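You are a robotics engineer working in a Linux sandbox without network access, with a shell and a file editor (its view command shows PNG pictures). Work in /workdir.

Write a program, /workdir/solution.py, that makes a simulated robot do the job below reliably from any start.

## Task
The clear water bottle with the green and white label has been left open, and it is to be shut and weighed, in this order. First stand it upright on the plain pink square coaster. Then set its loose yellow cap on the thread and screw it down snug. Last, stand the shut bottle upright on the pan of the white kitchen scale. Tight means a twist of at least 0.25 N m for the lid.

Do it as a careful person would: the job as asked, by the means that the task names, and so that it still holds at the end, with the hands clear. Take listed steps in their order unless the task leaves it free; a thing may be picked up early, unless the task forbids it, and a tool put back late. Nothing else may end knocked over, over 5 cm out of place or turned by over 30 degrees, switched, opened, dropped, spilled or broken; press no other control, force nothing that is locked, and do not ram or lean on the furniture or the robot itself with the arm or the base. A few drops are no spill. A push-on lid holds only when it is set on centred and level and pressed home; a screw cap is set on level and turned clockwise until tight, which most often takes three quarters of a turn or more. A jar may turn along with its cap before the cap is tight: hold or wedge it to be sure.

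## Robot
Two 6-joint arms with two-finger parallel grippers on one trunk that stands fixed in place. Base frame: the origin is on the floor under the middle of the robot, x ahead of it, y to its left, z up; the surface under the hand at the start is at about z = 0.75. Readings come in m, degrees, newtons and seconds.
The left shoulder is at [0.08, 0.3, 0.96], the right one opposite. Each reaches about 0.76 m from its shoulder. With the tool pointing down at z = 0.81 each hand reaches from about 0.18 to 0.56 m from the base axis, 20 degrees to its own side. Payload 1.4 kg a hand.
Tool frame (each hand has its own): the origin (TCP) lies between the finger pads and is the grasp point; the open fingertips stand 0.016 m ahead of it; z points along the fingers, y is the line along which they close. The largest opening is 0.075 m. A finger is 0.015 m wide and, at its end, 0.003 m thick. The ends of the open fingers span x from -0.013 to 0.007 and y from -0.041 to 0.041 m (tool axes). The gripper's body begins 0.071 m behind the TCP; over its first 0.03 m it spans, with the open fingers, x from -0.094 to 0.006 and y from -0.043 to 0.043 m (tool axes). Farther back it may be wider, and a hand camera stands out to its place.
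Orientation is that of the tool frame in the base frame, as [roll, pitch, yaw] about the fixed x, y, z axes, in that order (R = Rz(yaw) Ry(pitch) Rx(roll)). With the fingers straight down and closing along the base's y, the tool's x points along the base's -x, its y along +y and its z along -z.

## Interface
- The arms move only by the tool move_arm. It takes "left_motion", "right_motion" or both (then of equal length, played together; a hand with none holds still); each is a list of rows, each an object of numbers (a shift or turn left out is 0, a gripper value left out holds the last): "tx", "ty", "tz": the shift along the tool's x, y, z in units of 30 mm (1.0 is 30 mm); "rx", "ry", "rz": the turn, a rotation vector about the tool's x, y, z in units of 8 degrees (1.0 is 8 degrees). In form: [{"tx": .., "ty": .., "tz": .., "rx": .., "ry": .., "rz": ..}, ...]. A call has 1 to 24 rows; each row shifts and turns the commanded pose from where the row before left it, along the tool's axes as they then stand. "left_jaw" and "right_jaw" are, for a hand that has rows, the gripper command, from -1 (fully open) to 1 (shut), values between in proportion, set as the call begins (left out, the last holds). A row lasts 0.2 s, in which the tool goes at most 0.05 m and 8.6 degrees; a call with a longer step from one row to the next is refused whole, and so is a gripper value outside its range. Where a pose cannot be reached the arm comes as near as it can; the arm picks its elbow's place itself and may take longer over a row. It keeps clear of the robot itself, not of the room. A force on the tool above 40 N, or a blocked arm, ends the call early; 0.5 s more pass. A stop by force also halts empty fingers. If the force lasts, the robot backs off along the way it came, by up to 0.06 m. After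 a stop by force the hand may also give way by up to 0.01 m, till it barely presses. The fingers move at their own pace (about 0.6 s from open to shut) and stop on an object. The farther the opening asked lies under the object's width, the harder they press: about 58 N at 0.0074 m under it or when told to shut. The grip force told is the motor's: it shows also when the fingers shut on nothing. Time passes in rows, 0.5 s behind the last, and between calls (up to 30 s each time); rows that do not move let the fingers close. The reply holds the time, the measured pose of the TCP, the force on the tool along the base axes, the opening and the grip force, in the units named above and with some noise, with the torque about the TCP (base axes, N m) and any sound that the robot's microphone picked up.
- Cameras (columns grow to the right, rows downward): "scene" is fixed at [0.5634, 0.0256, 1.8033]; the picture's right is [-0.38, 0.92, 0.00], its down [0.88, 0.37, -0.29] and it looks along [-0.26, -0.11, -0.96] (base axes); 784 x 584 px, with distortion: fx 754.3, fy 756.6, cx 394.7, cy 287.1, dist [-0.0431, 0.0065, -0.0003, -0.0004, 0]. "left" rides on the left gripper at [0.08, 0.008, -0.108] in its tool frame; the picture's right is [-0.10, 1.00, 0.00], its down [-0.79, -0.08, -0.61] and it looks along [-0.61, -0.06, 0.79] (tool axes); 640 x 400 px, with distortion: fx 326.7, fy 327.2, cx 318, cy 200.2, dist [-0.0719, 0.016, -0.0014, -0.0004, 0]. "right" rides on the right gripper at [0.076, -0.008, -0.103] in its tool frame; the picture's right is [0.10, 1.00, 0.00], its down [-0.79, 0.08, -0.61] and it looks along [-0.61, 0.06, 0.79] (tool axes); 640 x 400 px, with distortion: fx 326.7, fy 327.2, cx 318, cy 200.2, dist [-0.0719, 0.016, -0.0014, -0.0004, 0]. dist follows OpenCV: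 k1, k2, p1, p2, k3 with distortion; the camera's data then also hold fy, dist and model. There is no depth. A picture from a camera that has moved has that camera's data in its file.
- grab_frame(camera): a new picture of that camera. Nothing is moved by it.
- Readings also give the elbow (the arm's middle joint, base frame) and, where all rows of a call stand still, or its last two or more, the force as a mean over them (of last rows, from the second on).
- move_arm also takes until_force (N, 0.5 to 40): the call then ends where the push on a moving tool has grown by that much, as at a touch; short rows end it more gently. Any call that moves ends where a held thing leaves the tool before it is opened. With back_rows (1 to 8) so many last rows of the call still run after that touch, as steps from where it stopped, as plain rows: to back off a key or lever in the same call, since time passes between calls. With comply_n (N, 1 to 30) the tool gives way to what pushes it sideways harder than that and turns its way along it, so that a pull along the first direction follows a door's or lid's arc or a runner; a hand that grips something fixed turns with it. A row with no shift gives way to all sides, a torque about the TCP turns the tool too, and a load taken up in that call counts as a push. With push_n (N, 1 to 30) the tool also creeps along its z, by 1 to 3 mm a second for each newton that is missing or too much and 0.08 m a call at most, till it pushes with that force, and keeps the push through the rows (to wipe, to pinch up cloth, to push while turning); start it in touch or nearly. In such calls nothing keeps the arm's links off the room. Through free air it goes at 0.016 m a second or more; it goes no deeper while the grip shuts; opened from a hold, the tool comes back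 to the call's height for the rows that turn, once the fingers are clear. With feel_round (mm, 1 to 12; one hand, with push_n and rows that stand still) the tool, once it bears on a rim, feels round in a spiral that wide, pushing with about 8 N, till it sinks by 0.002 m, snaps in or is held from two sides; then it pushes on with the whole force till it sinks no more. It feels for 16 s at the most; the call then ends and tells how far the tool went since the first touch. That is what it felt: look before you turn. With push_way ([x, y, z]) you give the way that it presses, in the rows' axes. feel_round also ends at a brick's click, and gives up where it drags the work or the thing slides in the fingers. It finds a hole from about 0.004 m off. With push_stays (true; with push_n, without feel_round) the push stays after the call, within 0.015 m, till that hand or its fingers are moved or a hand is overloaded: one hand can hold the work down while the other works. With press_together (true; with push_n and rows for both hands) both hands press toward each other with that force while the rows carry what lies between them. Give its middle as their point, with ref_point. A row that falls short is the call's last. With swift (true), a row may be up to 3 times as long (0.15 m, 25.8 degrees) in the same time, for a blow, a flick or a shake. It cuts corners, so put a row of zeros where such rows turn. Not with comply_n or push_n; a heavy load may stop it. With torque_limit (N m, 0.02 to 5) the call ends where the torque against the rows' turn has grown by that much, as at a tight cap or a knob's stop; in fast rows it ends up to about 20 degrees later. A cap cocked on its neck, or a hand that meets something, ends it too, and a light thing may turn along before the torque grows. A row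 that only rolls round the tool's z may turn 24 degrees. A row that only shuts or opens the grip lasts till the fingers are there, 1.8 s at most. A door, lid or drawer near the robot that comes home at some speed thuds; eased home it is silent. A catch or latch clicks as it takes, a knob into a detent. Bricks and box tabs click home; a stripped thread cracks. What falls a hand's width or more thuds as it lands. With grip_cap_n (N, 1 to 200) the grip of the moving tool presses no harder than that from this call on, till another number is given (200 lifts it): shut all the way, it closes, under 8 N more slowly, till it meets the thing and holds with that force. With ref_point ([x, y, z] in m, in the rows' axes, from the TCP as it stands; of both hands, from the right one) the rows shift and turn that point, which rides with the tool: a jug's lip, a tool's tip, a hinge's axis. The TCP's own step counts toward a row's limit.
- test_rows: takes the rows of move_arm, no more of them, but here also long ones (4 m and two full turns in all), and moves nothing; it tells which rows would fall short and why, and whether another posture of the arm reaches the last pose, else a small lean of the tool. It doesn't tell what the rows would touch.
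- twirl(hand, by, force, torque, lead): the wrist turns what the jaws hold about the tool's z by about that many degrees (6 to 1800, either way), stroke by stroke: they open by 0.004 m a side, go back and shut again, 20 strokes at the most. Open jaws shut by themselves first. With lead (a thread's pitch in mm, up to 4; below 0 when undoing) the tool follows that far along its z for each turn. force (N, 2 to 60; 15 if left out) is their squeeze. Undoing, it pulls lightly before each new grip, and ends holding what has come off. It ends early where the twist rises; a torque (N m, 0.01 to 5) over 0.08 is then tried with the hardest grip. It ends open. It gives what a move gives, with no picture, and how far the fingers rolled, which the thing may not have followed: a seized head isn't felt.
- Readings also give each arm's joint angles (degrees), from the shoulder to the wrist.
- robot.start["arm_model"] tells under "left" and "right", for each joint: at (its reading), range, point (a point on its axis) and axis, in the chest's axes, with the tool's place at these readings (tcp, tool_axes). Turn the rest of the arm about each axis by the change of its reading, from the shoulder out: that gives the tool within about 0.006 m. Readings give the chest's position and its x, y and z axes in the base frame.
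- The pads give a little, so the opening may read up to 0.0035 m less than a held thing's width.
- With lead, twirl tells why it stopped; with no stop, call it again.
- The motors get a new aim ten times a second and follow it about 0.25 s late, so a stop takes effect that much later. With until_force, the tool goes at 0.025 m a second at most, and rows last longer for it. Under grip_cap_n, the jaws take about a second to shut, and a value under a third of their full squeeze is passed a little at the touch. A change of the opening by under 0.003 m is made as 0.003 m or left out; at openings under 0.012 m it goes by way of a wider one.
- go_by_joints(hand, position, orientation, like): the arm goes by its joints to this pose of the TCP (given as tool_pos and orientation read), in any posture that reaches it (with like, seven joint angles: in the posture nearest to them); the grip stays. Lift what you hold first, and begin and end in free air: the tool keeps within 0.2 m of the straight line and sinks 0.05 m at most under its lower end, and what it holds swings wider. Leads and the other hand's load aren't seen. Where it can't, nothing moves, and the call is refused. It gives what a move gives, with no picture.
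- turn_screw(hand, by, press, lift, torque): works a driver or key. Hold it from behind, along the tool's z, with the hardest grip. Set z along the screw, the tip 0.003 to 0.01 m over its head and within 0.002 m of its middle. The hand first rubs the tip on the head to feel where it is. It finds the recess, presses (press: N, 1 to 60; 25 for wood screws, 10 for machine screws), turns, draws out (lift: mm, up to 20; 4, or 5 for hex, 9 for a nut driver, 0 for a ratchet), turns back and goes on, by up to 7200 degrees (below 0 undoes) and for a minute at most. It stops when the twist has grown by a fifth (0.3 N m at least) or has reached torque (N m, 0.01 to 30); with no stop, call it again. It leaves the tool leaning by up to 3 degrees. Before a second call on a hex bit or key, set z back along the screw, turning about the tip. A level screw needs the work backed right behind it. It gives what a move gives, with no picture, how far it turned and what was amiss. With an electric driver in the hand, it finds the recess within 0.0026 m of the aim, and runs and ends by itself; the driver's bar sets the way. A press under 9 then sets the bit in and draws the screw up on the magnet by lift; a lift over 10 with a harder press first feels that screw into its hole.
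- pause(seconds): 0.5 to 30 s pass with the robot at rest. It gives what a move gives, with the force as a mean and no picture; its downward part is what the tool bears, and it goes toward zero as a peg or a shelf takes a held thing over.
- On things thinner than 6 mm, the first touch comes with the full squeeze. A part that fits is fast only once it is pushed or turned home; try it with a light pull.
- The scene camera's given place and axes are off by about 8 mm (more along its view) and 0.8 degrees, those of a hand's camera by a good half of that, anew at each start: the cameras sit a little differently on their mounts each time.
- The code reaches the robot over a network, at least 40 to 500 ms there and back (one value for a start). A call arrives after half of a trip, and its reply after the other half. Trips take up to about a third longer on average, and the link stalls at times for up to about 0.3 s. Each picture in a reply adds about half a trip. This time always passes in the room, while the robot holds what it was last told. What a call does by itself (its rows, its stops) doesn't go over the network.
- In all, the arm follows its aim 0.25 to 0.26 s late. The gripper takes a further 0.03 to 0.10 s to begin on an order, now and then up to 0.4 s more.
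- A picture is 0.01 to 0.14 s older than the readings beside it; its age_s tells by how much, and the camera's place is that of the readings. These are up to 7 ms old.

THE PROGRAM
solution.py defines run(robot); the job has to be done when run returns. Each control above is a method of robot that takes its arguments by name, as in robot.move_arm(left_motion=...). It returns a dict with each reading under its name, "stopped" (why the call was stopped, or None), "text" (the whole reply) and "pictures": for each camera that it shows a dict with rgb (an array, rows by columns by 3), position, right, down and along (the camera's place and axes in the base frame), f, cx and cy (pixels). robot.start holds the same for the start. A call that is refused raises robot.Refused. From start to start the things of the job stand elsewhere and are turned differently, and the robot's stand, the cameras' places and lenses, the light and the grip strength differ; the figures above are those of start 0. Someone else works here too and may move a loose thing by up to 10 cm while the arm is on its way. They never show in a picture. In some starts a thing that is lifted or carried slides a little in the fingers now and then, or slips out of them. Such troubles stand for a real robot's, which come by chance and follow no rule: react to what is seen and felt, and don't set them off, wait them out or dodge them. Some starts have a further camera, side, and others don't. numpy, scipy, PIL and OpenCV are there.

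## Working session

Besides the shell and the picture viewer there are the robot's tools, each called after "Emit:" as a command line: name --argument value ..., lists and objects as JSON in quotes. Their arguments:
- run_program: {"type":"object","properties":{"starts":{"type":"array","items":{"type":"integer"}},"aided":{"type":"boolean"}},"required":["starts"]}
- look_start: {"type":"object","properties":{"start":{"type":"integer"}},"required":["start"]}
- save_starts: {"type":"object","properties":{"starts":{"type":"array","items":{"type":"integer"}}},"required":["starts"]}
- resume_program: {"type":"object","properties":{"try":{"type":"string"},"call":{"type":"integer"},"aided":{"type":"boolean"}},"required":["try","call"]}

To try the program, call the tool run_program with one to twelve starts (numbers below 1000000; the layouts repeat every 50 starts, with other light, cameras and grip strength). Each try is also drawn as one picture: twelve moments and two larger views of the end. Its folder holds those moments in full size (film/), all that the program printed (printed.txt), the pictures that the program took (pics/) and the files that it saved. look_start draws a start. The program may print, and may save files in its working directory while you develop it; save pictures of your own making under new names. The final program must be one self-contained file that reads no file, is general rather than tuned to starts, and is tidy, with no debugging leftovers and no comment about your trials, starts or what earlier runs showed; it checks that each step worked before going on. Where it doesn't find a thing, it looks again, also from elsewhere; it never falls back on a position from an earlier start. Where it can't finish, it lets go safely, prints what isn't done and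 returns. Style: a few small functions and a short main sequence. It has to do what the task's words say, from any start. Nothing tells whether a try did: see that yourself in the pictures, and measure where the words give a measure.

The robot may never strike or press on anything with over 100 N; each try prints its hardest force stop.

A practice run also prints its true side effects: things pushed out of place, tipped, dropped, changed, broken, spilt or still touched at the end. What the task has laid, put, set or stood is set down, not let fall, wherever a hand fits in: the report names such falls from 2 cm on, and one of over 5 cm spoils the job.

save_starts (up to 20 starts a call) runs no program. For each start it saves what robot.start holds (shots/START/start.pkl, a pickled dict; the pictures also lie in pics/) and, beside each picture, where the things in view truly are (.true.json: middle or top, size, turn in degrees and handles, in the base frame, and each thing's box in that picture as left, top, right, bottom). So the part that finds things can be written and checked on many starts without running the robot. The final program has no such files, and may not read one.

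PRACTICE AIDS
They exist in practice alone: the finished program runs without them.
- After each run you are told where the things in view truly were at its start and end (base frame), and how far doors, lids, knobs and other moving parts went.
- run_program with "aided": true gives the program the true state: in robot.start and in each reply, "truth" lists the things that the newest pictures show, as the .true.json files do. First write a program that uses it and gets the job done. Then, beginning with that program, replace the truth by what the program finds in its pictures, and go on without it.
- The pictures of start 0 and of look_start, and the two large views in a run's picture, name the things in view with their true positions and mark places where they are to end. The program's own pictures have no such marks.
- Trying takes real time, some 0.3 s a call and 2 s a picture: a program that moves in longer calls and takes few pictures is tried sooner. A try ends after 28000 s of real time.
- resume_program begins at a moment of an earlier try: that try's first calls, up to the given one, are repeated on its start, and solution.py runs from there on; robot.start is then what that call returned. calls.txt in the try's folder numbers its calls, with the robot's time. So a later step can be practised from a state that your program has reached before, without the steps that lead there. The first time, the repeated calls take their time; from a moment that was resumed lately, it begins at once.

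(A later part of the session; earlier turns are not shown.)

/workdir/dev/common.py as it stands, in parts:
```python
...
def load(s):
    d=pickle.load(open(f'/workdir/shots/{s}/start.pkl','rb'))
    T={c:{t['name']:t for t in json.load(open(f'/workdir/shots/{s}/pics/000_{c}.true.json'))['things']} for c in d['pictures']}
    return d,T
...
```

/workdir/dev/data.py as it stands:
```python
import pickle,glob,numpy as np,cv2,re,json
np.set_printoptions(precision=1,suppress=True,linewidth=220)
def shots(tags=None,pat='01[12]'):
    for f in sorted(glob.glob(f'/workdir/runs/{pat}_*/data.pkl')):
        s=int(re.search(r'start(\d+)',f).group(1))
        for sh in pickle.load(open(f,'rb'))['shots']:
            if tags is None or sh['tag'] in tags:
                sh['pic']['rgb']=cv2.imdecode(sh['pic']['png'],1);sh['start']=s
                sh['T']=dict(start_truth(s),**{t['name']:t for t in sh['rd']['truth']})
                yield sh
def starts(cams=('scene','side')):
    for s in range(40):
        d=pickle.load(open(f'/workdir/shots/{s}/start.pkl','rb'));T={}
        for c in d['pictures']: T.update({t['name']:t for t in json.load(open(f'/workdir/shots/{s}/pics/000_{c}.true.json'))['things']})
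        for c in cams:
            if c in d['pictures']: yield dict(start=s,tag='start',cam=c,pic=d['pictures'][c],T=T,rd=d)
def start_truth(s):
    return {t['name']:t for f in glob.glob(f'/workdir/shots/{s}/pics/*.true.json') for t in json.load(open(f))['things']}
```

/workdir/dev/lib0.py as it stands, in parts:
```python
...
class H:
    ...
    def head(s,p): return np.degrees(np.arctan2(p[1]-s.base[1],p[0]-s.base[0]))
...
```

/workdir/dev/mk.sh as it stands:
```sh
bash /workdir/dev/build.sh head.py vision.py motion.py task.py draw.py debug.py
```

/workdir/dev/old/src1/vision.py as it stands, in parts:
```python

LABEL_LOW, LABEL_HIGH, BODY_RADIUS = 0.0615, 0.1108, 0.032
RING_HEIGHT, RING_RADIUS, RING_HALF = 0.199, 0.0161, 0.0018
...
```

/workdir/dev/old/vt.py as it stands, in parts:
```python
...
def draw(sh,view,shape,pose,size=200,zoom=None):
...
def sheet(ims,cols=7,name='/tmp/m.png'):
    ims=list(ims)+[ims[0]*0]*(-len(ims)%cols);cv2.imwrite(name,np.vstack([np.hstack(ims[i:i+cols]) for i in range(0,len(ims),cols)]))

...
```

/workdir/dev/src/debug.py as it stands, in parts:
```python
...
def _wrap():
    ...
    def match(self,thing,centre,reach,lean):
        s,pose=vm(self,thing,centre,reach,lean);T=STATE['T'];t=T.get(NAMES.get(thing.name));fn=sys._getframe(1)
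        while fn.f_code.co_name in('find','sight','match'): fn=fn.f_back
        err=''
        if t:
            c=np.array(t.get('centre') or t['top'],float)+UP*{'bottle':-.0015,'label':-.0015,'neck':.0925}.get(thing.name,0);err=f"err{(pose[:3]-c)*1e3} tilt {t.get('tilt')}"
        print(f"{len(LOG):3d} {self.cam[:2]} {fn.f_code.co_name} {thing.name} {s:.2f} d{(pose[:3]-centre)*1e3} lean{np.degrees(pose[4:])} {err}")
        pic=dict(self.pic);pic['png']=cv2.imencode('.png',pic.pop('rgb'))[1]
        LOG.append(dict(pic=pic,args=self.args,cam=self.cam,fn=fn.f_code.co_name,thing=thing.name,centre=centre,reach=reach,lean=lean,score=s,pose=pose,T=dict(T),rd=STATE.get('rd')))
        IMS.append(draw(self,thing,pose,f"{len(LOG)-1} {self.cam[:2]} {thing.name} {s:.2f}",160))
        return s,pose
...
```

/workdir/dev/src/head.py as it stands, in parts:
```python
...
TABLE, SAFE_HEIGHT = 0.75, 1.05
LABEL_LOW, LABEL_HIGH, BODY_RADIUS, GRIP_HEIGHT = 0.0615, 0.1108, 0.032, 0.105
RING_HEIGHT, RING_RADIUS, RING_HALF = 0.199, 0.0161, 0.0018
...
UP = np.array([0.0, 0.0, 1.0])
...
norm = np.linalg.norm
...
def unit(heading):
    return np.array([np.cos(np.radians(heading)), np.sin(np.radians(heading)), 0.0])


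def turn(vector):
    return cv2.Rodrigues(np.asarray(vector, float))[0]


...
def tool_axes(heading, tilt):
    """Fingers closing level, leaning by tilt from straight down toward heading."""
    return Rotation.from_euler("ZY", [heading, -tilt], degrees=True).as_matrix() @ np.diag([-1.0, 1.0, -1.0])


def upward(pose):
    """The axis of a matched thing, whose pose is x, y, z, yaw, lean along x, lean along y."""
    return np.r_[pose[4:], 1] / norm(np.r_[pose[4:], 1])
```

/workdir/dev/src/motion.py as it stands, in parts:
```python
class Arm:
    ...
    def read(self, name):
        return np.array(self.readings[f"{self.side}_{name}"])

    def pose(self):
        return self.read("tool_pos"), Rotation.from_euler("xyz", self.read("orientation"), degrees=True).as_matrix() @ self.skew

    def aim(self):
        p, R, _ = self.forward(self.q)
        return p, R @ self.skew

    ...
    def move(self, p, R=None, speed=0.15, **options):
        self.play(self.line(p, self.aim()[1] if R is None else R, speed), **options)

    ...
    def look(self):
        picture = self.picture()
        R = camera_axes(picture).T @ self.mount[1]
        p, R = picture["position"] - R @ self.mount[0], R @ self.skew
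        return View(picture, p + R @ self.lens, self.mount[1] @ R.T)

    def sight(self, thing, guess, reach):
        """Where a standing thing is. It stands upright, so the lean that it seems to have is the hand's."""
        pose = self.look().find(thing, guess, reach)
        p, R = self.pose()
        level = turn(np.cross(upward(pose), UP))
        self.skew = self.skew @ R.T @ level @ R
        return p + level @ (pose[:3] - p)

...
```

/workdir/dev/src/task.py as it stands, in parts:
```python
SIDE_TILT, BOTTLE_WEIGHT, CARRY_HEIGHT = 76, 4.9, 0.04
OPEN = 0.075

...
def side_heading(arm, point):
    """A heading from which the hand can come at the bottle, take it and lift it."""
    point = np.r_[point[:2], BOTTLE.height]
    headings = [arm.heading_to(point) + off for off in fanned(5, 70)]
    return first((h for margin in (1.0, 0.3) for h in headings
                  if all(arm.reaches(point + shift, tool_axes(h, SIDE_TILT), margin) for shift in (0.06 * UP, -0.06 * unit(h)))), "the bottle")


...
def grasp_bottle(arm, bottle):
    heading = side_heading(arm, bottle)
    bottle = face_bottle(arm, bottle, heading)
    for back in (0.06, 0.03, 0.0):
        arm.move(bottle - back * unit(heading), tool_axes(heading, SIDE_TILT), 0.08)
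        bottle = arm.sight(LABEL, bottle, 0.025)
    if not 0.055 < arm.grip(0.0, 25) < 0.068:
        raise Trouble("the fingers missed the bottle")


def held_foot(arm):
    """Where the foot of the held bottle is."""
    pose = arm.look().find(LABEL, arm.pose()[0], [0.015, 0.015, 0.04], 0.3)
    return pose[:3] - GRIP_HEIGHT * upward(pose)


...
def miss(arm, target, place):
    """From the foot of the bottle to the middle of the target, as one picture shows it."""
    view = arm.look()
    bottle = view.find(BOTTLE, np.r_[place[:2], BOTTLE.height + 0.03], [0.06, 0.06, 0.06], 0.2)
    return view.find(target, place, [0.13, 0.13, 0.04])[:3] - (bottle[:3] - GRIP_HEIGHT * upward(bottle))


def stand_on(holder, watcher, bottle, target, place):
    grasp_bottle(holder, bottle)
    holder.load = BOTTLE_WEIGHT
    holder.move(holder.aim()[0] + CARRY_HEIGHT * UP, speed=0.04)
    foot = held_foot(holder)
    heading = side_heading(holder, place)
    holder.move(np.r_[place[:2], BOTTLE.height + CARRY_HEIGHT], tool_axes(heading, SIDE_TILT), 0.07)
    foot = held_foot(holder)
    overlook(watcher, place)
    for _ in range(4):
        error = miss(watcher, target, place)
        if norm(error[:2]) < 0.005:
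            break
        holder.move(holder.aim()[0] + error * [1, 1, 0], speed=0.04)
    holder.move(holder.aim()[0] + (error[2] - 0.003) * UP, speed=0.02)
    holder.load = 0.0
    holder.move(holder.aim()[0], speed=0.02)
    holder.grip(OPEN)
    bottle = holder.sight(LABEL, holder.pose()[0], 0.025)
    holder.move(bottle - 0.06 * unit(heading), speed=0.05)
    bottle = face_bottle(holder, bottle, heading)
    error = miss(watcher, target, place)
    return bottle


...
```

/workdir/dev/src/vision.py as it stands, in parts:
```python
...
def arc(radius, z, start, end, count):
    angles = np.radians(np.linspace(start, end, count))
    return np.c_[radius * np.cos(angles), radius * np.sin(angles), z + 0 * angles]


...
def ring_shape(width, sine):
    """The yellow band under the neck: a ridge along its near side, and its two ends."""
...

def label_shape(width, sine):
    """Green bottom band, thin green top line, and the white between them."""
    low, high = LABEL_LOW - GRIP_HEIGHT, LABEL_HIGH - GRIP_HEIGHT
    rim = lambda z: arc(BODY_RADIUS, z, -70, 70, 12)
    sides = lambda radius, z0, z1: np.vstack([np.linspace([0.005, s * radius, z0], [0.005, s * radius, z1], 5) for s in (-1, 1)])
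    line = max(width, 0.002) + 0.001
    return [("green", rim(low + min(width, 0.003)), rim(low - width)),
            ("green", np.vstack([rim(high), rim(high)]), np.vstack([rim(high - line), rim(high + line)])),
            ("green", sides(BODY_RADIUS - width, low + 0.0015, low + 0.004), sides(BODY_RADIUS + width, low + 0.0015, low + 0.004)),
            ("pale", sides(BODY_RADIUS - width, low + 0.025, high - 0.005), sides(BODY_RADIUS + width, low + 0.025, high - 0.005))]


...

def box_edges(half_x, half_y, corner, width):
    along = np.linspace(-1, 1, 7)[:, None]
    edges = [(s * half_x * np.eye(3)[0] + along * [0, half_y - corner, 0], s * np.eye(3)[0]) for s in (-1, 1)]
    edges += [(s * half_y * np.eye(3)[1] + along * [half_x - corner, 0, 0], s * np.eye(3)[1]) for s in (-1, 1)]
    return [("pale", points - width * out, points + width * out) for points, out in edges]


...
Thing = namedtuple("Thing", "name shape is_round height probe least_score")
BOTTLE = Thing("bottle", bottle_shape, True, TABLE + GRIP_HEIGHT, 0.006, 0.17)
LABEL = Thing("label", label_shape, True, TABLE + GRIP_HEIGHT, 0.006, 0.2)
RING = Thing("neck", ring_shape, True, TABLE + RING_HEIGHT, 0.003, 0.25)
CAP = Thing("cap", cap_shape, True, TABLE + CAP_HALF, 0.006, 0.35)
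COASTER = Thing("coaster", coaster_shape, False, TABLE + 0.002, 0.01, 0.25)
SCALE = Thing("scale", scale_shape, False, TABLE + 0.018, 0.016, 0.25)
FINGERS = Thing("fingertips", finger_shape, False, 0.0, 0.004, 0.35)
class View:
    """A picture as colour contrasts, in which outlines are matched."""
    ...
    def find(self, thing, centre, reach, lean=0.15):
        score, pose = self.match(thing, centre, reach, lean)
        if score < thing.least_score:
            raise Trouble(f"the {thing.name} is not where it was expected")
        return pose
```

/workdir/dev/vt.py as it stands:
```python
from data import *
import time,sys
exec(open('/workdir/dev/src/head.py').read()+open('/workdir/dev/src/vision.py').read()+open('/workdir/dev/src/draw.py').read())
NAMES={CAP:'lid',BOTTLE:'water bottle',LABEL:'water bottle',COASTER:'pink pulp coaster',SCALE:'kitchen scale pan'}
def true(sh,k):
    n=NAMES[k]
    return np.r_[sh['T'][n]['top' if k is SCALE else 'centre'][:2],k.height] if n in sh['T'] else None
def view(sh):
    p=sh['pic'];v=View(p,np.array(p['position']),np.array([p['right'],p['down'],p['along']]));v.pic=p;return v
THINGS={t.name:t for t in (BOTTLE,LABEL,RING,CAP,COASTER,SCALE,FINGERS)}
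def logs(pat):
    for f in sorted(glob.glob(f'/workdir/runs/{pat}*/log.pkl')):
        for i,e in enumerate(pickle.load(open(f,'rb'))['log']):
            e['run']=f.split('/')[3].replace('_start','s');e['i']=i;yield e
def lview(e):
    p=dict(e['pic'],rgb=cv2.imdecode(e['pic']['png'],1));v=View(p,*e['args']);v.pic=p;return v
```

View /tmp/m.png

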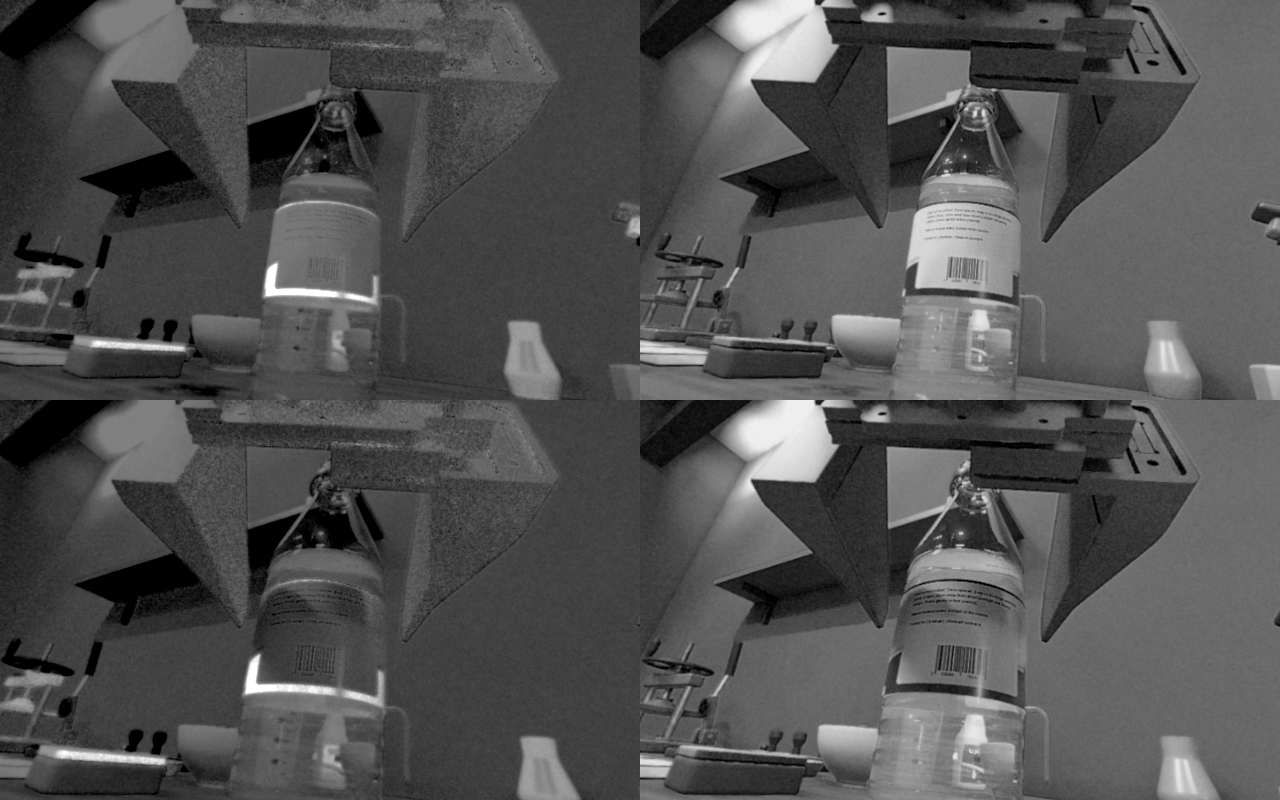

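```bash
cd /workdir/dev
python3 - <<'EOF'
import re
s=open('src/vision.py').read()
a=s.index('def label_shape');b=s.index('def box_edges')
s=s[:a]+'''def flank(radius, low, high):
    return np.linspace([0.003, radius, low], [0.003, radius, high], 5)


def band_shape(width, sine):
    """The green band at the foot of the label, which shows even in the shadow of the hand."""
    edge = arc(BODY_RADIUS, 0, -70, 70, 14)
    ends = [("green", flank(s * (BODY_RADIUS - width), 0.0015, 0.004), flank(s * (BODY_RADIUS + width), 0.0015, 0.004)) for s in (-1, 1)]
    return ends + [("green", half + min(width, 0.003) * UP, half - width * UP) for half in np.split(edge, 2)]


def bottle_shape(width, sine):
    """Green band, white label, its thin green top line and the yellow ring, about the middle of the band."""
    high, rise = LABEL_HIGH - LABEL_LOW, (RING_HEIGHT - LABEL_LOW) * UP
    edge, line = arc(BODY_RADIUS, 0, -70, 70, 12), arc(BODY_RADIUS, high, -70, 70, 12)
    beside = (max(width, 0.002) + 0.001) * UP
    flanks = lambda z0, z1: [np.vstack([flank(r, z0, z1), flank(-r, z0, z1)]) for r in (BODY_RADIUS - width, BODY_RADIUS + width)]
    return [("green", edge + min(width, 0.003) * UP, edge - width * UP), ("green", *flanks(0.0015, 0.004)),
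            ("green", np.vstack([line, line]), np.vstack([line - beside, line + beside])), ("pale", *flanks(0.025, high - 0.005)),
            *[(channel, inner + rise, outer + rise) for channel, inner, outer in ring_shape(width, sine)]]


'''+s[b:]
s=s.replace('''BOTTLE = Thing("bottle", bottle_shape, True, TABLE + GRIP_HEIGHT, 0.006, 0.17)
LABEL = Thing("label", label_shape, True, TABLE + GRIP_HEIGHT, 0.006, 0.2)''','''BOTTLE = Thing("bottle", bottle_shape, True, TABLE + LABEL_LOW, 0.006, 0.17)
BAND = Thing("label", band_shape, True, TABLE + LABEL_LOW, 0.004, 0.3)''')
open('src/vision.py','w').write(s)
s=open('src/head.py').read()
s=s.replace("LABEL_LOW, LABEL_HIGH, BODY_RADIUS, GRIP_HEIGHT = 0.0615, 0.1108, 0.032, 0.105","LABEL_LOW, LABEL_HIGH, BODY_RADIUS = 0.0615, 0.1108, 0.032")
open('src/head.py','w').write(s)
s=open('src/debug.py').read()
s=s.replace("{'bottle':-.0015,'label':-.0015,","{'bottle':-.045,'label':-.045,")
open('src/debug.py','w').write(s)
s=open('vt.py').read().replace('LABEL','BAND');open('vt.py','w').write(s)
s=open('src/task.py').read()
s=s.replace("OPEN = 0.075","OPEN, BAND_TO_GRIP = 0.075, 0.043 * UP")
s=s.replace("point = np.r_[point[:2], BOTTLE.height]","point = np.r_[point[:2], BOTTLE.height] + BAND_TO_GRIP")
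s=s.replace("arm.move(bottle - back * unit(heading), tool_axes(heading, SIDE_TILT), 0.08)\n        bottle = arm.sight(LABEL, bottle, 0.025)","arm.move(bottle + BAND_TO_GRIP - back * unit(heading), tool_axes(heading, SIDE_TILT), 0.08)\n        bottle = arm.look().find(BAND, bottle, 0.025, 0.1)[:3]")
s=s.replace('''    pose = arm.look().find(LABEL, arm.pose()[0], [0.015, 0.015, 0.04], 0.3)
    return pose[:3] - GRIP_HEIGHT * upward(pose)''','''    return arm.look().find(BAND, arm.pose()[0] - BAND_TO_GRIP, [0.02, 0.02, 0.04], 0.2)[:3] - LABEL_LOW * UP''')
s=s.replace("GRIP_HEIGHT * upward(bottle)","LABEL_LOW * upward(bottle)")
s=s.replace("np.r_[place[:2], BOTTLE.height + CARRY_HEIGHT], tool","np.r_[place[:2], holder.aim()[0][2]], tool")
s=s.replace("bottle = holder.sight(LABEL, holder.pose()[0], 0.025)\n    holder.move(bottle - 0.06","bottle = held_foot(holder) + LABEL_LOW * UP\n    holder.move(bottle + BAND_TO_GRIP - 0.06")
open('src/task.py','w').write(s)
EOF
bash mk.sh
```

```text
(no output)
```

Emit:
run_program --starts '[0]' --aided true

```text
start 0: the program ran to its end; ended at 70 s after 53 calls; force stops 0; side effects: bottle is still touched; picture: runs/015_start0/film.png
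truly, at the start (base frame, m): water bottle middle [0.532, -0.047, 0.856], turned -176.0 degrees; pink pulp coaster middle [0.388, 0.084, 0.751], turned -73.0 degrees; kitchen scale pan top [0.448, -0.239, 0.768], turned -90.0 degrees; kitchen scale tare button middle [0.344, -0.294, 0.769], slid to -0.0 (shut 0.0, open 0.002); kitchen scale middle [0.43, -0.239, 0.759], turned -90.0 degrees; lid middle [0.43, 0.231, 0.756], turned -90.0 degrees; pink cards in an open sleeve middle [0.37, -0.45, 0.751], turned -90.0 degrees; sponge middle [0.6, 0.215, 0.766]; rough cream art board middle [0.605, 0.36, 0.751], turned -88.0 degrees; blue wave gift box lid middle [0.59, -0.49, 0.779], turned -88.0 degrees; blue wave gift box middle [0.59, -0.49, 0.77], turned -88.0 degrees; blank art board middle [0.61, 0.51, 0.751], turned -92.0 degrees; rinsing bowl middle [0.78, 0.23, 0.784], turned -90.0 degrees; dish of rice paste middle [0.78, 0.39, 0.761], turned -90.0 degrees; blank art board middle [0.61, 0.66, 0.751], turned -87.0 degrees
truly, at the end (base frame, m): water bottle middle [0.454, -0.249, 0.9], turned 139.0 degrees; pink pulp coaster middle [0.388, 0.084, 0.751], turned -73.0 degrees; kitchen scale pan top [0.448, -0.239, 0.768], turned -90.0 degrees; kitchen scale middle [0.43, -0.239, 0.759], turned -90.0 degrees; kitchen scale tare button middle [0.344, -0.294, 0.769], slid to -0.0 (shut 0.0, open 0.002); pink cards in an open sleeve middle [0.37, -0.45, 0.751], turned -90.0 degrees; blue wave gift box lid middle [0.59, -0.49, 0.779], turned -88.0 degrees; blue wave gift box middle [0.59, -0.49, 0.77], turned -88.0 degrees; lid middle [0.43, 0.231, 0.756], turned -90.0 degrees; sealer arm middle [0.85, -0.377, 0.894], turned to -28.0 degrees (shut -28.0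, open 0.0); sleeve sealer middle [0.782, -0.38, 0.791], turned -90.0 degrees; sealer timer dial middle [0.805, -0.465, 0.774], turned to -60.0 degrees (shut -60.0, open 60.0)
truly, parts that move: kitchen scale tare button slides from 0 (shut) to 2 (open) mm: -0 at the start, -0 to -0 on the way, -0 at the end; right bench drawer slides from 0 (shut) to 360 (open) mm: 0 at the start, 0 to 0 on the way, 0 at the end; middle bench drawer slides from 0 (shut) to 360 (open) mm: 0 at the start, 0 to 0 on the way, 0 at the end; sealer arm turns from -28 (shut) to 0 (open) degrees: -28 at the start, -28 to -28 on the way, -28 at the end; sealer timer dial turns from -60 (shut) to 60 (open) degrees: -60 at the start, -60 to -60 on the way, -60 at the end
tle 0.19 d[ -0.3  -5.8 -12.3] lean[11.5 -3.4] err[ 11.2 -13.7 -14.8] tilt 2
 17 le miss coaster 0.51 d[-10.9  -4.2   3.4] lean[-1.2  6.3] err[  0.6 -10.2   4.4] tilt 0
     r t36 lag [-0.7 -3.2 -6.5] [-1.3  1.  -0.1] gap 61.4 tz -0.05 [('wat', 0.872, 2), ('lid', 0.756, 0)]
     r t38 lag [ -2.7  -2.9 -10.7] [-0.9  0.9  0.2] gap 75.0 tz 0.0 [('wat', 0.858, 0), ('lid', 0.756, 0)]
 18 ri held_foot label 0.64 d[ -8.7 -10.6  -9.9] lean[0.8 0.8] err[-4.6  4.9 16.1] tilt 0
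 19 ri face_bottle bottle 0.29 d[ 0.7 11.1 -4.3] lean[-1.8 -2.1] err[-3.9 16.  11.7] tilt 0
 20 le miss bottle 0.23 d[-20.9  -7.9 -24. ] lean[1.4 1.7] err[-1.4 -6.9  4.5] tilt 0
 21 le miss coaster 0.41 d[-13.5   4.9  -1.1] lean[ 8.6 -8.6] err[-2.  -1.  -0.1] tilt 0
 22 sc survey scale 0.74 d[  -4.6 -248.6    0. ] lean[0. 0.] err[ 7.4 -9.6  0. ] tilt None
 23 ri face_bottle bottle 0.42 d[-6.5  1.9 -2.5] lean[ 3.1 -0.2] err[-13.1  14.7   3.7] tilt 0
 24 ri grasp_bottle label 0.70 d[13.8 -1.   8.8] lean[-1.3 -0.6] err[ 5.5 13.4 16.9] tilt 0
 25 ri grasp_bottle label 0.63 d[-6.3 -6.  -0.8] lean[-1.   0.4] err[-0.7  7.4 16.1] tilt 0
 26 ri grasp_bottle label 0.61 d[-1.4 -1.8  1.3] lean[-2.  -0.2] err[-2.2  5.6 17.4] tilt 0
     r t57 lag [-0.4  0.2 -1.2] [ 0.1 -0.1  0.4] gap 60.5 tz -0.03 [('wat', 0.858, 0), ('lid', 0.756, 0)]
     r t59 lag [-0.4 -2.9 -7.4] [-1.5  0.8  0.2] gap 60.5 tz 0.02 [('wat', 0.889, 2), ('lid', 0.756, 0)]
 27 ri held_foot label 0.60 d[ 1.4 -0.8  2.9] lean[-1.   1.2] err[ 1.3  7.7 20.6] tilt 2
     r t64 lag [-4.2  2.5 -5.2] [-0.6  1.3  0.8] gap 60.5 tz 0.02 [('wat', 0.899, 2), ('lid', 0.756, 0)]
     r t65 lag [-2.2 -1.8 -4.2] [-0.8  1.4 -0.1] gap 60.5 tz 0.06 [('wat', 0.9, 2), ('lid', 0.756, 0)]
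 28 ri held_foot label 0.69 d[ 0.1 -2.7  3.1] lean[-0.2  2.1] err[-0.7 -4.1 13. ] tilt 2
 29 le miss bottle 0.10 d[27.9 59.9 13.1] lean[ 1.  -2.9] err[29.2 60.3 -0.4] tilt 2
Traceback (most recent call last):
  File "solution.py", line 561, in run1
    try: run0(Proxy(robot))
         ~~~~^^^^^^^^^^^^^^
  File "solution.py", line 501, in run
    bottle = stand_on(right, left, bottle, SCALE, scale)
  File "solution.py", line 476, in stand_on
    error = miss(watcher, target, place)
  File "solution.py", line 462, in miss
    bottle = view.find(BOTTLE, np.r_[place[:2], BOTTLE.height + 0.03], [0.06, 0.06, 0.06], 0.2)
  File "solution.py", line 208, in find
    raise Trouble(f"the {thing.name} is not where it was expected")
<run_path>.Trouble: the bottle is not where it was expected
```

```bash
cd /workdir; cat > dev/show.py <<'EOF'
"""show.py run i j ... : full pictures of log entries, with the run's fits below"""
import sys,glob,pickle,cv2,numpy as np
d=glob.glob(f'/workdir/runs/{sys.argv[1]}*')[0];L=pickle.load(open(d+'/log.pkl','rb'))['log']
ims=[]
for i in sys.argv[2:]:
    if i=='f': continue
    im=cv2.imdecode(L[int(i)]['pic']['png'],1)[...,::-1]
    im=im[::-1,::-1].copy() if im.shape[0]==400 else cv2.resize(im,(640,400));cv2.putText(im,i,(4,16),0,.6,(0,255,0),2);ims.append(im)
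ims+=[np.zeros((400,640,3),'uint8')]*(len(ims)%2)
rows=[np.hstack(ims[i:i+2]) for i in range(0,len(ims),2)]
if 'f' in sys.argv: f=cv2.imread(d+'/fits.png');rows.append(cv2.resize(f,None,fx=.8,fy=.8,interpolation=cv2.INTER_AREA))
cv2.imwrite('/tmp/m.png',np.vstack(rows))
EOF
head -32 runs/015_start0/printed.txt | cut -c1-140; python3 dev/show.py 015 16 20 28 29 f
```

```text
  0  prepare fingertips 0.63 d[ 1.9  1.2 -6.6] lean[0. 0.] 
  1  prepare fingertips 0.50 d[-10.2  -0.3  12. ] lean[0. 0.] 
  2 sc survey coaster 0.70 d[-60.5  78.    0. ] lean[0. 0.] err[11.5 -6.   1. ] tilt 0
  3 ri survey bottle 0.33 d[-46.1 -26.7  15.7] lean[-0.4  1.1] err[ 1.9 20.3 16.2] tilt 0
  4 ri face_bottle bottle 0.48 d[  1.3 -10.1  14.8] lean[-4.   0.1] err[ 3.1 10.2 15.3] tilt 0
  5 ri grasp_bottle label 0.67 d[ 2.2 -4.7  6.5] lean[-2.5 -0.1] err[-0.7  5.6 15.3] tilt 0
  6 ri grasp_bottle label 0.63 d[-1.3 -2.   0.1] lean[-2.2  0. ] err[-2.   3.5 15.4] tilt 0
  7 ri grasp_bottle label 0.68 d[-1.  -1.8  0.4] lean[-2.2 -0.5] err[-3.   1.8 15.8] tilt 0
     r t19 lag [ 0.8 -0.8 -1.3] [-0.2  0.1 -0. ] gap 61.4 tz -0.08 [('wat', 0.857, 0), ('lid', 0.756, 0)]
     r t21 lag [-0.9 -2.2 -7. ] [-1.   1.4  0.1] gap 61.4 tz 0.01 [('wat', 0.888, 2), ('lid', 0.756, 0)]
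  8 ri held_foot label 0.69 d[-0.7  0.3  2.5] lean[-1.1  0.3] err[-0.6  3.6 18.9] tilt 2
     r t25 lag [-1.3 -2.9 -5.6] [-1.1  0.9 -0.3] gap 61.4 tz 0.01 [('wat', 0.889, 2), ('lid', 0.756, 0)]
  9 ri held_foot label 0.64 d[-0.6  0.7  2.6] lean[-1.4 -0.1] err[-3.4  8.8 19.4] tilt 2
 10 le miss bottle 0.22 d[ 13.8 -28.6 -10.9] lean[11.5 -3.1] err[ 12.3 -17.5 -13.4] tilt 2
 11 le miss coaster 0.52 d[-17.9   1.7  13.3] lean[1.9 0.2] err[-6.4 -4.2 14.3] tilt 0
     r t30 lag [-1.7 -2.6 -3.4] [-1.3  0.7  0.1] gap 61.4 tz 0.04 [('wat', 0.891, 2), ('lid', 0.756, 0)]
 12 le miss bottle 0.20 d[-13.3   7.7  -4.7] lean[ 8.4 -2.2] err[ 5.3 -8.3 -9.2] tilt 2
 13 le miss coaster 0.53 d[-21.5   5.   18.4] lean[ 6.4 -1.5] err[-10.   -1.   19.4] tilt 0
     r t32 lag [-0.9 -1.3 -4.8] [-1.4  0.8  0.2] gap 61.4 tz -0.03 [('wat', 0.889, 2), ('lid', 0.756, 0)]
 14 le miss bottle 0.19 d[-22.2   9.7   0.5] lean[ 6.4 -0.2] err[-3.7 -4.3 -2. ] tilt 2
 15 le miss coaster 0.51 d[-22.7   5.2  20.1] lean[ 7.9 -0.8] err[-11.2  -0.7  21.1] tilt 0
     r t33 lag [-0.2 -2.3 -4.9] [-1.3  1.  -0.1] gap 61.4 tz -0.05 [('wat', 0.889, 2), ('lid', 0.756, 0)]
 16 le miss bottle 0.19 d[ -0.3  -5.8 -12.3] lean[11.5 -3.4] err[ 11.2 -13.7 -14.8] tilt 2
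 17 le miss coaster 0.51 d[-10.9  -4.2   3.4] lean[-1.2  6.3] err[  0.6 -10.2   4.4] tilt 0
     r t36 lag [-0.7 -3.2 -6.5] [-1.3  1.  -0.1] gap 61.4 tz -0.05 [('wat', 0.872, 2), ('lid', 0.756, 0)]
     r t38 lag [ -2.7  -2.9 -10.7] [-0.9  0.9  0.2] gap 75.0 tz 0.0 [('wat', 0.858, 0), ('lid', 0.756, 0)]
 18 ri held_foot label 0.64 d[ -8.7 -10.6  -9.9] lean[0.8 0.8] err[-4.6  4.9 16.1] tilt 0
 19 ri face_bottle bottle 0.29 d[ 0.7 11.1 -4.3] lean[-1.8 -2.1] err[-3.9 16.  11.7] tilt 0
 20 le miss bottle 0.23 d[-20.9  -7.9 -24. ] lean[1.4 1.7] err[-1.4 -6.9  4.5] tilt 0
 21 le miss coaster 0.41 d[-13.5   4.9  -1.1] lean[ 8.6 -8.6] err[-2.  -1.  -0.1] tilt 0
 22 sc survey scale 0.74 d[  -4.6 -248.6    0. ] lean[0. 0.] err[ 7.4 -9.6  0. ] tilt None
 23 ri face_bottle bottle 0.42 d[-6.5  1.9 -2.5] lean[ 3.1 -0.2] err[-13.1  14.7   3.7] tilt 0
```

View /tmp/m.png

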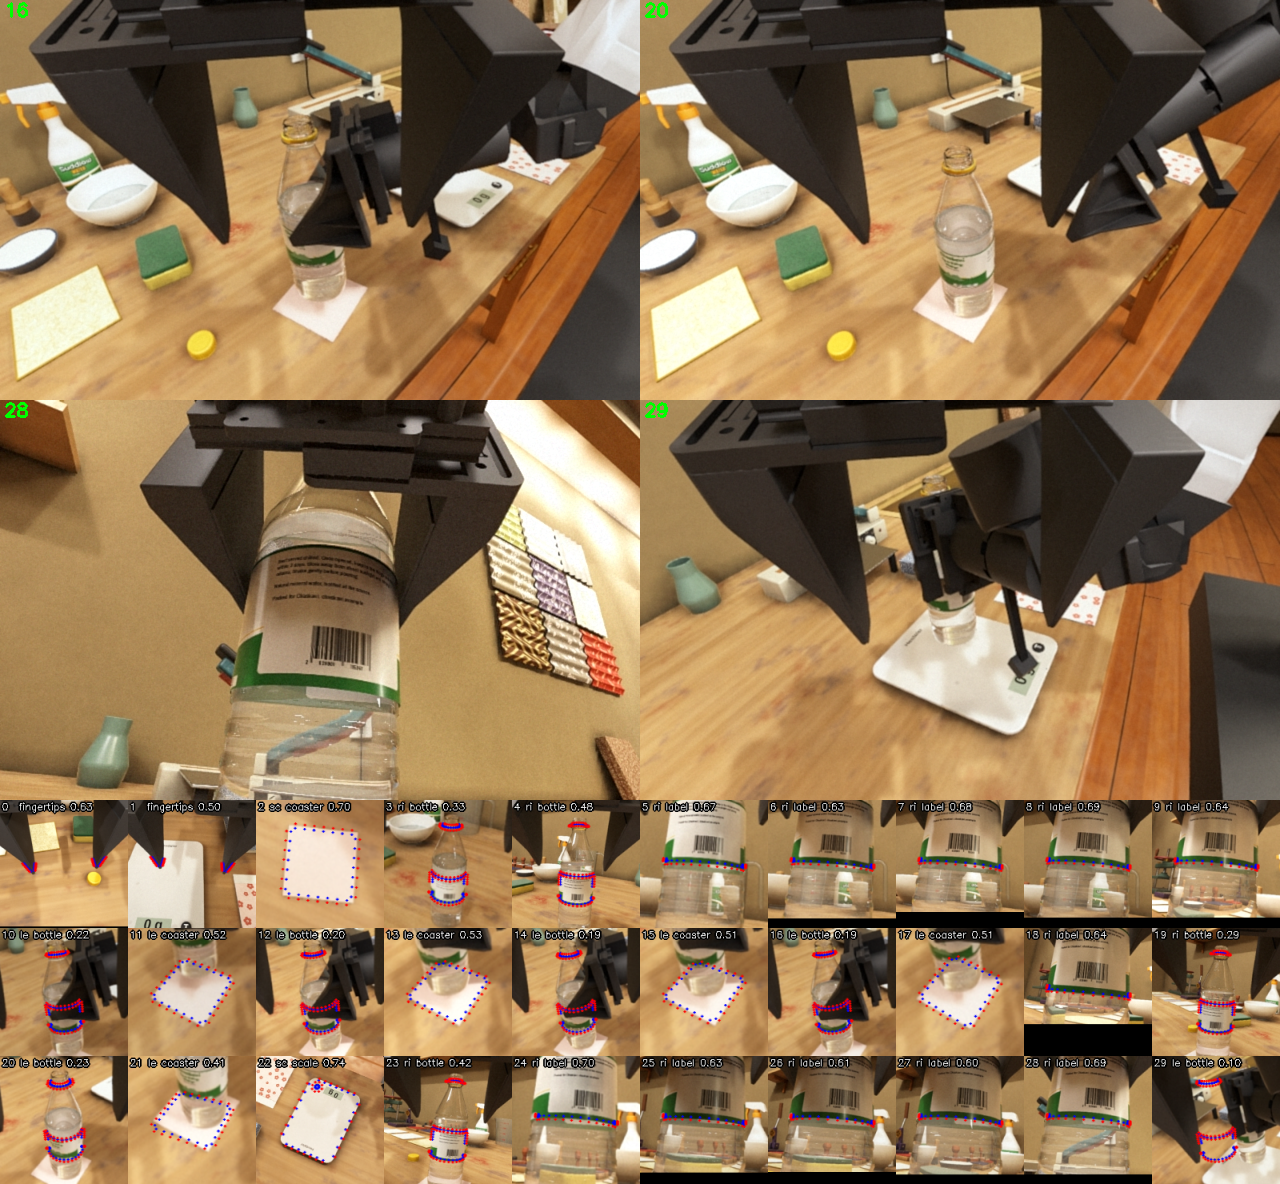

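```bash
cd /workdir/dev
cat >> vt.py <<'EOF'
_SH={}
def hview(sh):
    """hand view with fingertip shift; also TCP"""
    k=sh['start'],sh['cam'];ax=lambda p:np.array([p['right'],p['down'],p['along']])
    if k not in _SH:
        d=pickle.load(open(f'/workdir/shots/{k[0]}/start.pkl','rb'));p=d['pictures'][k[1]]
        R=Rotation.from_euler('xyz',d[k[1]+'_orientation'],degrees=True).as_matrix();m=(np.array(p['position'])-d[k[1]+'_tool_pos'])@R;A=ax(p)@R
        s,pose=View(p,m,A).match(FINGERS,np.zeros(3),.018,0);_SH[k]=m,A,m-pose[:3],s
    m,A,lens,s=_SH[k];p=sh['pic'];R=ax(p).T@A;tcp=p['position']-R@m
    v=View(p,tcp+R@lens,ax(p));v.pic=p;v.tcp=tcp;return v
EOF
cat > e16.py <<'EOF'
from vt import *
import collections
D=collections.defaultdict(dict)
for sh in shots(['scale','coaster','bottle_near','cap_near','cap_far']):
    k={'scale':SCALE,'coaster':COASTER,'bottle_near':BAND,'cap_near':CAP,'cap_far':CAP}[sh['tag']]
    v=hview(sh);t=np.r_[sh['T']['water bottle']['centre'][:2],k.height] if k is BAND else true(sh,k)
    s,pose=v.match(k,t,[.06,.06,.04],.15);L=turn(np.cross(upward(pose),UP));p=v.tcp+L@(pose[:3]-v.tcp)
    M=turn([0,0,-np.arctan2(*(t-v.position)[1::-1])])
    D[sh['tag']][sh['start']]=np.r_[s*100,M@(pose[:3]-t)*1e3,np.degrees(M[:2,:2]@pose[4:]),M@(p-t)*1e3]
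for pair in(('scale','bottle_near'),('coaster','cap_far','cap_near')):
    print(pair)
    for s in D['scale']: print('%2d'%s,*[' '.join('%5.1f'%x for x in D[k][s])+' |' for k in pair])
print({k:round(v[3],2) for k,v in _SH.items()}.values())
EOF
python3 e16.py
```

```text
('scale', 'bottle_near')
 0  50.7   7.5   6.5   6.2  -1.5   1.7   2.9  11.7   3.1 |  66.8   5.7   5.3  17.9  -5.4   3.0   3.0   6.8  12.0 |
 1  66.0  11.5   2.0  11.5  -3.8  -1.1   0.0  -1.3   2.9 |  57.1   1.0   9.2  28.7  -6.6   3.5  -1.2  10.4  22.2 |
13  47.3   8.1  -2.2   5.6  -1.5   1.4   3.5   2.1   2.2 |  55.5   5.4   9.1  19.1  -4.3   6.2   3.5  11.9  15.2 |
16  28.7  -3.2  -8.6  -4.8   0.2   0.4  -2.6  -7.2  -4.5 |  57.2  18.5   2.4   3.7   0.3   5.2  18.7   5.8   4.2 |
19  56.8  10.3  -1.7  12.2  -3.2  -0.8   0.6  -4.1   5.2 |  58.1   0.2  15.1  29.7  -5.7   1.9  -1.2  15.6  24.2 |
 2  31.4  -2.2   2.6  -4.3  -0.4   0.9  -3.4   5.6  -5.0 |  69.5   5.9  -0.6   1.8  -2.4   2.8   4.1   1.6  -1.0 |
22  48.6   6.0  -4.5  10.3  -0.2   1.5   5.5  -0.1   9.8 |  69.3   3.6  12.9  20.1  -6.1  -3.8   0.6  11.0  13.1 |
25  32.7   6.2  -4.6   5.4  -0.5   1.7   4.7   0.6   4.1 |  69.7  -0.8   4.3  12.6  -3.5  -1.1  -3.0   3.7   9.0 |
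27  36.6  -4.7   4.3  -2.1   3.7   0.1   6.8   4.7   5.9 |  66.4  30.6   5.3   2.6  -2.8   1.0  28.4   6.0  -1.8 |
 3  19.3  32.2  22.3 -23.5  -4.5  10.3  16.2  58.8 -28.2 |  54.7   5.8   4.9   9.1  -1.1   5.9   5.1   8.6   8.4 |
32  39.4  11.2  -7.9   8.9  -2.9   2.7   2.2   0.3   2.1 |  69.5   3.2   1.7  18.9  -4.7   2.9   0.9   3.1  13.9 |
37  60.8   5.2   8.8   6.7   0.2   0.4   5.9   9.9   7.2 |  65.3   8.7   3.6  16.5  -4.3   1.2   6.4   4.2  11.4 |
 6  50.9   8.9  -2.6   7.3  -1.3   4.7   5.0  11.8   4.6 |  58.4   6.3   4.4  22.5  -4.9   8.6   3.9   8.6  17.5 |
 8  52.8   8.6  -3.2  12.3  -0.3   3.6   7.8   7.3  11.5 |  66.6   4.0  10.6  22.6  -5.0   0.1   1.8  10.6  17.1 |
('coaster', 'cap_far', 'cap_near')
 0  70.5   6.5  -3.7   5.2  -1.7   1.0  -1.5   0.9   1.2 |  68.9   2.3  -4.8   1.0   0.4   2.8   3.1   0.6   1.5 |  64.7   0.0  -1.2   0.3   1.2  -1.7   0.8  -2.3   0.7 |
 1  67.1   1.2  -9.4   4.0  -1.8   1.8  -7.2  -0.7  -0.4 |  65.9   1.2  -2.9  -3.3   0.6   2.6   2.5   2.2  -2.7 |  61.1   1.1  -0.1  -2.9   0.3   2.8   1.3   1.9  -2.7 |
13  68.7  -2.1   3.3  -1.7  -0.2  -1.5  -2.9  -3.8  -2.2 |  65.4   1.5   2.1  -2.5  -1.4  -2.3  -1.2  -2.4  -3.8 |  56.3   1.2   0.0  -2.0   1.7   0.4   2.3   0.3  -1.3 |
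16  72.8   0.2   4.1   4.5  -0.2  -1.1  -0.7  -1.4   3.9 |  65.1   1.1   2.0   2.4   2.4  -4.3   5.8  -6.2   4.7 |  62.1  -0.8  -0.2   2.0   2.4  -3.3   0.7  -2.2   2.9 |
19  74.1  -3.0   3.4   2.4   0.2   0.6  -2.2   6.4   2.9 |  67.1   3.3  -1.3  -2.8   0.2   1.7   3.6   2.0  -2.6 |  64.3  -1.8  -0.2   0.9   2.3  -2.2  -0.3  -1.6   1.6 |
 2  68.9 -22.4   3.9 -11.6   2.8   0.3  -8.3   5.5  -5.3 |  67.1  -2.9   1.8 -12.4   1.3  -0.7  -0.0   0.3 -11.3 |  60.1  -3.8   0.4  -6.2   5.0  -3.9   0.0  -2.5  -4.6 |
22  70.0  -6.4  -6.7  -4.8   0.7   0.9  -3.0  -2.4  -3.2 |  66.5  -3.6  -1.8  -5.1   4.4  -1.1   5.1  -4.0  -1.2 |  63.6  -3.1  -0.9  -3.5   4.3  -4.3   0.1  -4.1  -2.1 |
25  21.4   8.2  72.7 -21.6  -3.5   7.9   6.1  77.3 -22.4 |  68.8   5.0  -4.8   8.2  -1.8  -0.1   1.7  -5.0   6.5 |  63.4   1.5  -4.7   8.5  -1.6  -3.0   0.6  -6.4   8.1 |
27  70.6 -19.0  -2.1 -13.0   3.0   0.7  -4.1   1.6  -6.2 |  69.2  -6.6   1.3  -7.9   5.5  -1.7   4.6  -2.2  -3.2 |  67.2  -3.7  -0.8  -6.6   6.3  -4.7   1.1  -4.5  -4.4 |
 3  69.8   4.9   5.8   2.2  -2.0  -0.0  -4.8   5.7  -2.8 |  69.0   1.7  -1.3   4.2   1.5   2.4   4.4   3.1   5.7 |  68.6  -1.1  -0.8   2.9   1.5  -2.6  -0.2  -2.4   3.5 |
32  28.3  -0.1   1.5  11.2   7.4  -4.0  33.2 -16.6  28.6 |  67.7   2.8  -1.2   1.1   3.1  -1.0   8.7  -3.1   4.1 |  60.9   3.3  -2.6   0.3   1.1  -4.5   4.0  -5.7   0.8 |
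37  70.7  -1.2   1.0   0.6  -0.3   1.5  -2.7   8.0   0.1 |  69.6   0.3  -0.2   1.0   2.5  -0.3   5.2  -0.8   3.4 |  63.6  -0.4  -0.9  -0.3   1.1  -1.7   0.4  -2.0   0.1 |
 6  70.7   7.8   4.8   2.8  -1.9  -4.2  -1.5 -15.7  -1.9 |  68.4   5.6   2.8   4.6  -0.6  -3.5   4.3  -4.0   3.9 |  67.2   2.0  -2.0   4.4  -1.5  -7.2   1.0  -6.5   4.2 |
 8  70.9  -4.9   1.8  -2.4   0.4  -0.3  -3.1   0.5  -1.6 |  67.7  -0.1   1.3  -2.5   1.7  -2.8   3.3  -4.3  -0.9 |  67.1  -1.3   0.0  -1.1   2.8  -0.6   0.6  -0.4  -0.2 |Traceback (most recent call last):
  File "/workdir/dev/e16.py", line 13, in <module>
    print({k:round(v[3],2) for k,v in _SH.items()}.values())
                                      ^^^
NameError: name '_SH' is not defined
```

```bash
cd /workdir/dev
cat > e17.py <<'EOF'
from vt import *
ims=[]
for tag,k in(('bottle_near',BAND),('scale',SCALE)):
  for sh in shots([tag]):
    v=hview(sh);t=np.r_[sh['T']['water bottle']['centre'][:2],k.height] if k is BAND else true(sh,k)
    s,pose=v.match(k,t,[.06,.06,.04],.15);ims.append(draw(v,k,pose,f"{sh['start']} {s:.2f}",220))
sheet(ims,7)
EOF
python3 e17.py
```

```text
(no output)
```

View /tmp/m.png

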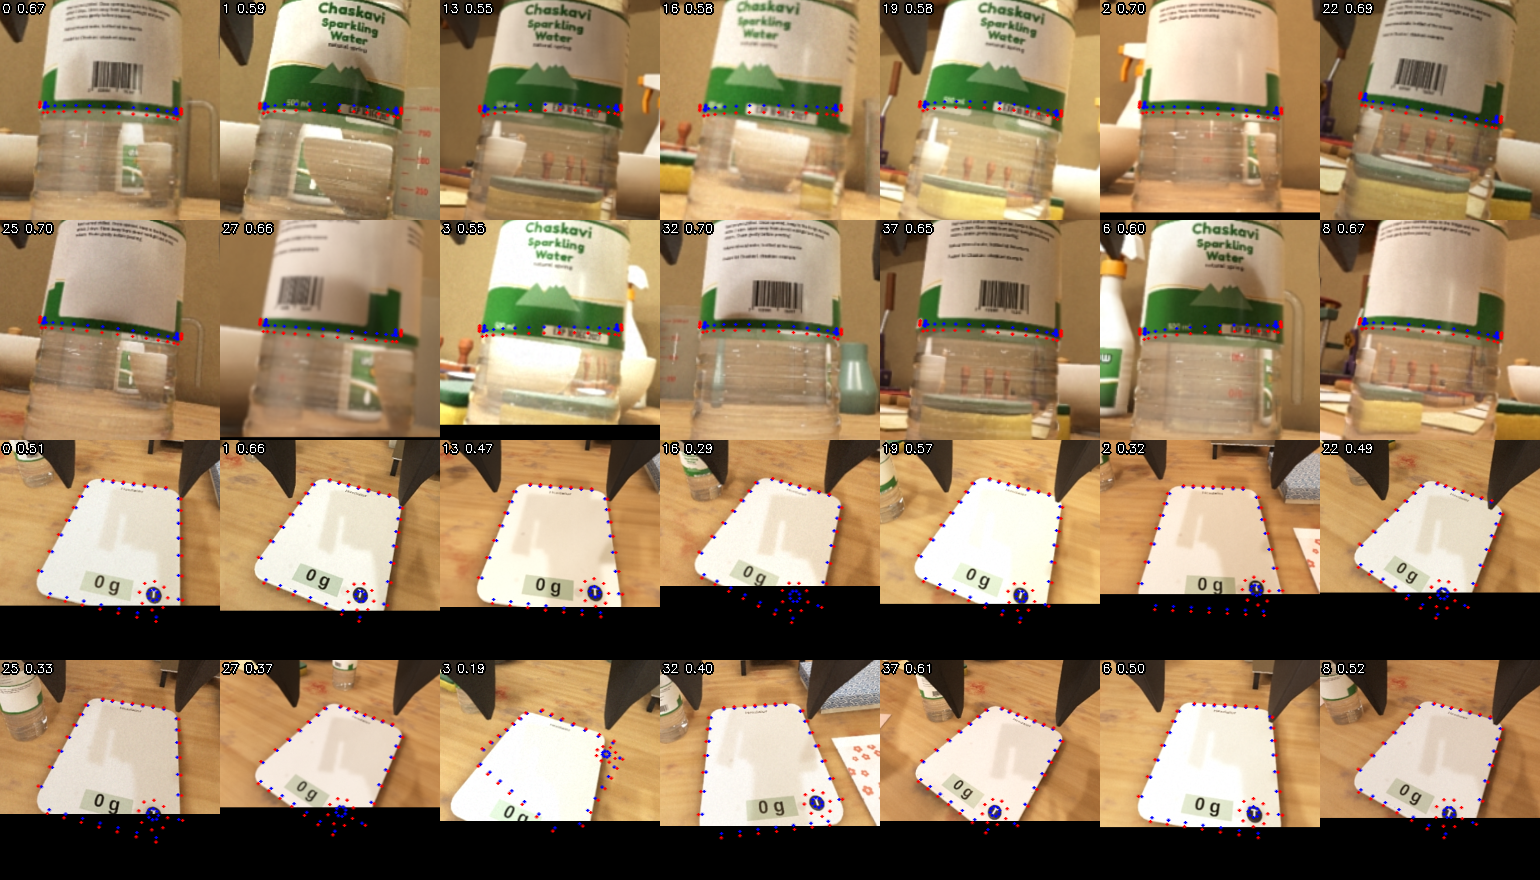

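```bash
cd /workdir/dev
cat > e17.py <<'EOF'
from vt import *
ims=[]
for sh in shots(['bottle_near','bottle_far']):
  if sh['start'] in(16,27):
    v=hview(sh);t=np.r_[sh['T']['water bottle']['centre'][:2],BAND.height]
    s,pose=v.match(BOTTLE,t,[.06,.06,.04],.15);print(sh['start'],sh['tag'],s,(pose[:3]-t)*1e3,norm(t-v.position),sh['T']['water bottle'].get('yaw'))
    im=sh['pic']['rgb'][::-1,::-1,::-1];u=v.project@(t+.02*UP-v.position);x,y=int(640-u[0]/u[2]),int(400-u[1]/u[2])
    ims.append(cv2.resize(im[y-70:y+50,x-70:x+70],None,fx=2.8,fy=2.8,interpolation=cv2.INTER_CUBIC))
sheet(ims,4)
EOF
python3 e17.py
```

```text
16 bottle_far 0.40115562 [ 7.   2.1 -1.7] 0.27838138277901664 -74.0
16 bottle_near 0.40485537 [ 2.2  1.8 -2. ] 0.1944551591600683 -74.0
27 bottle_far 0.43806058 [ 4.6  5.5 -2.9] 0.2657639394404298 146.0
27 bottle_near 0.40352792 [ 4.7  3.8 -0.6] 0.18545835355270163 146.0
```

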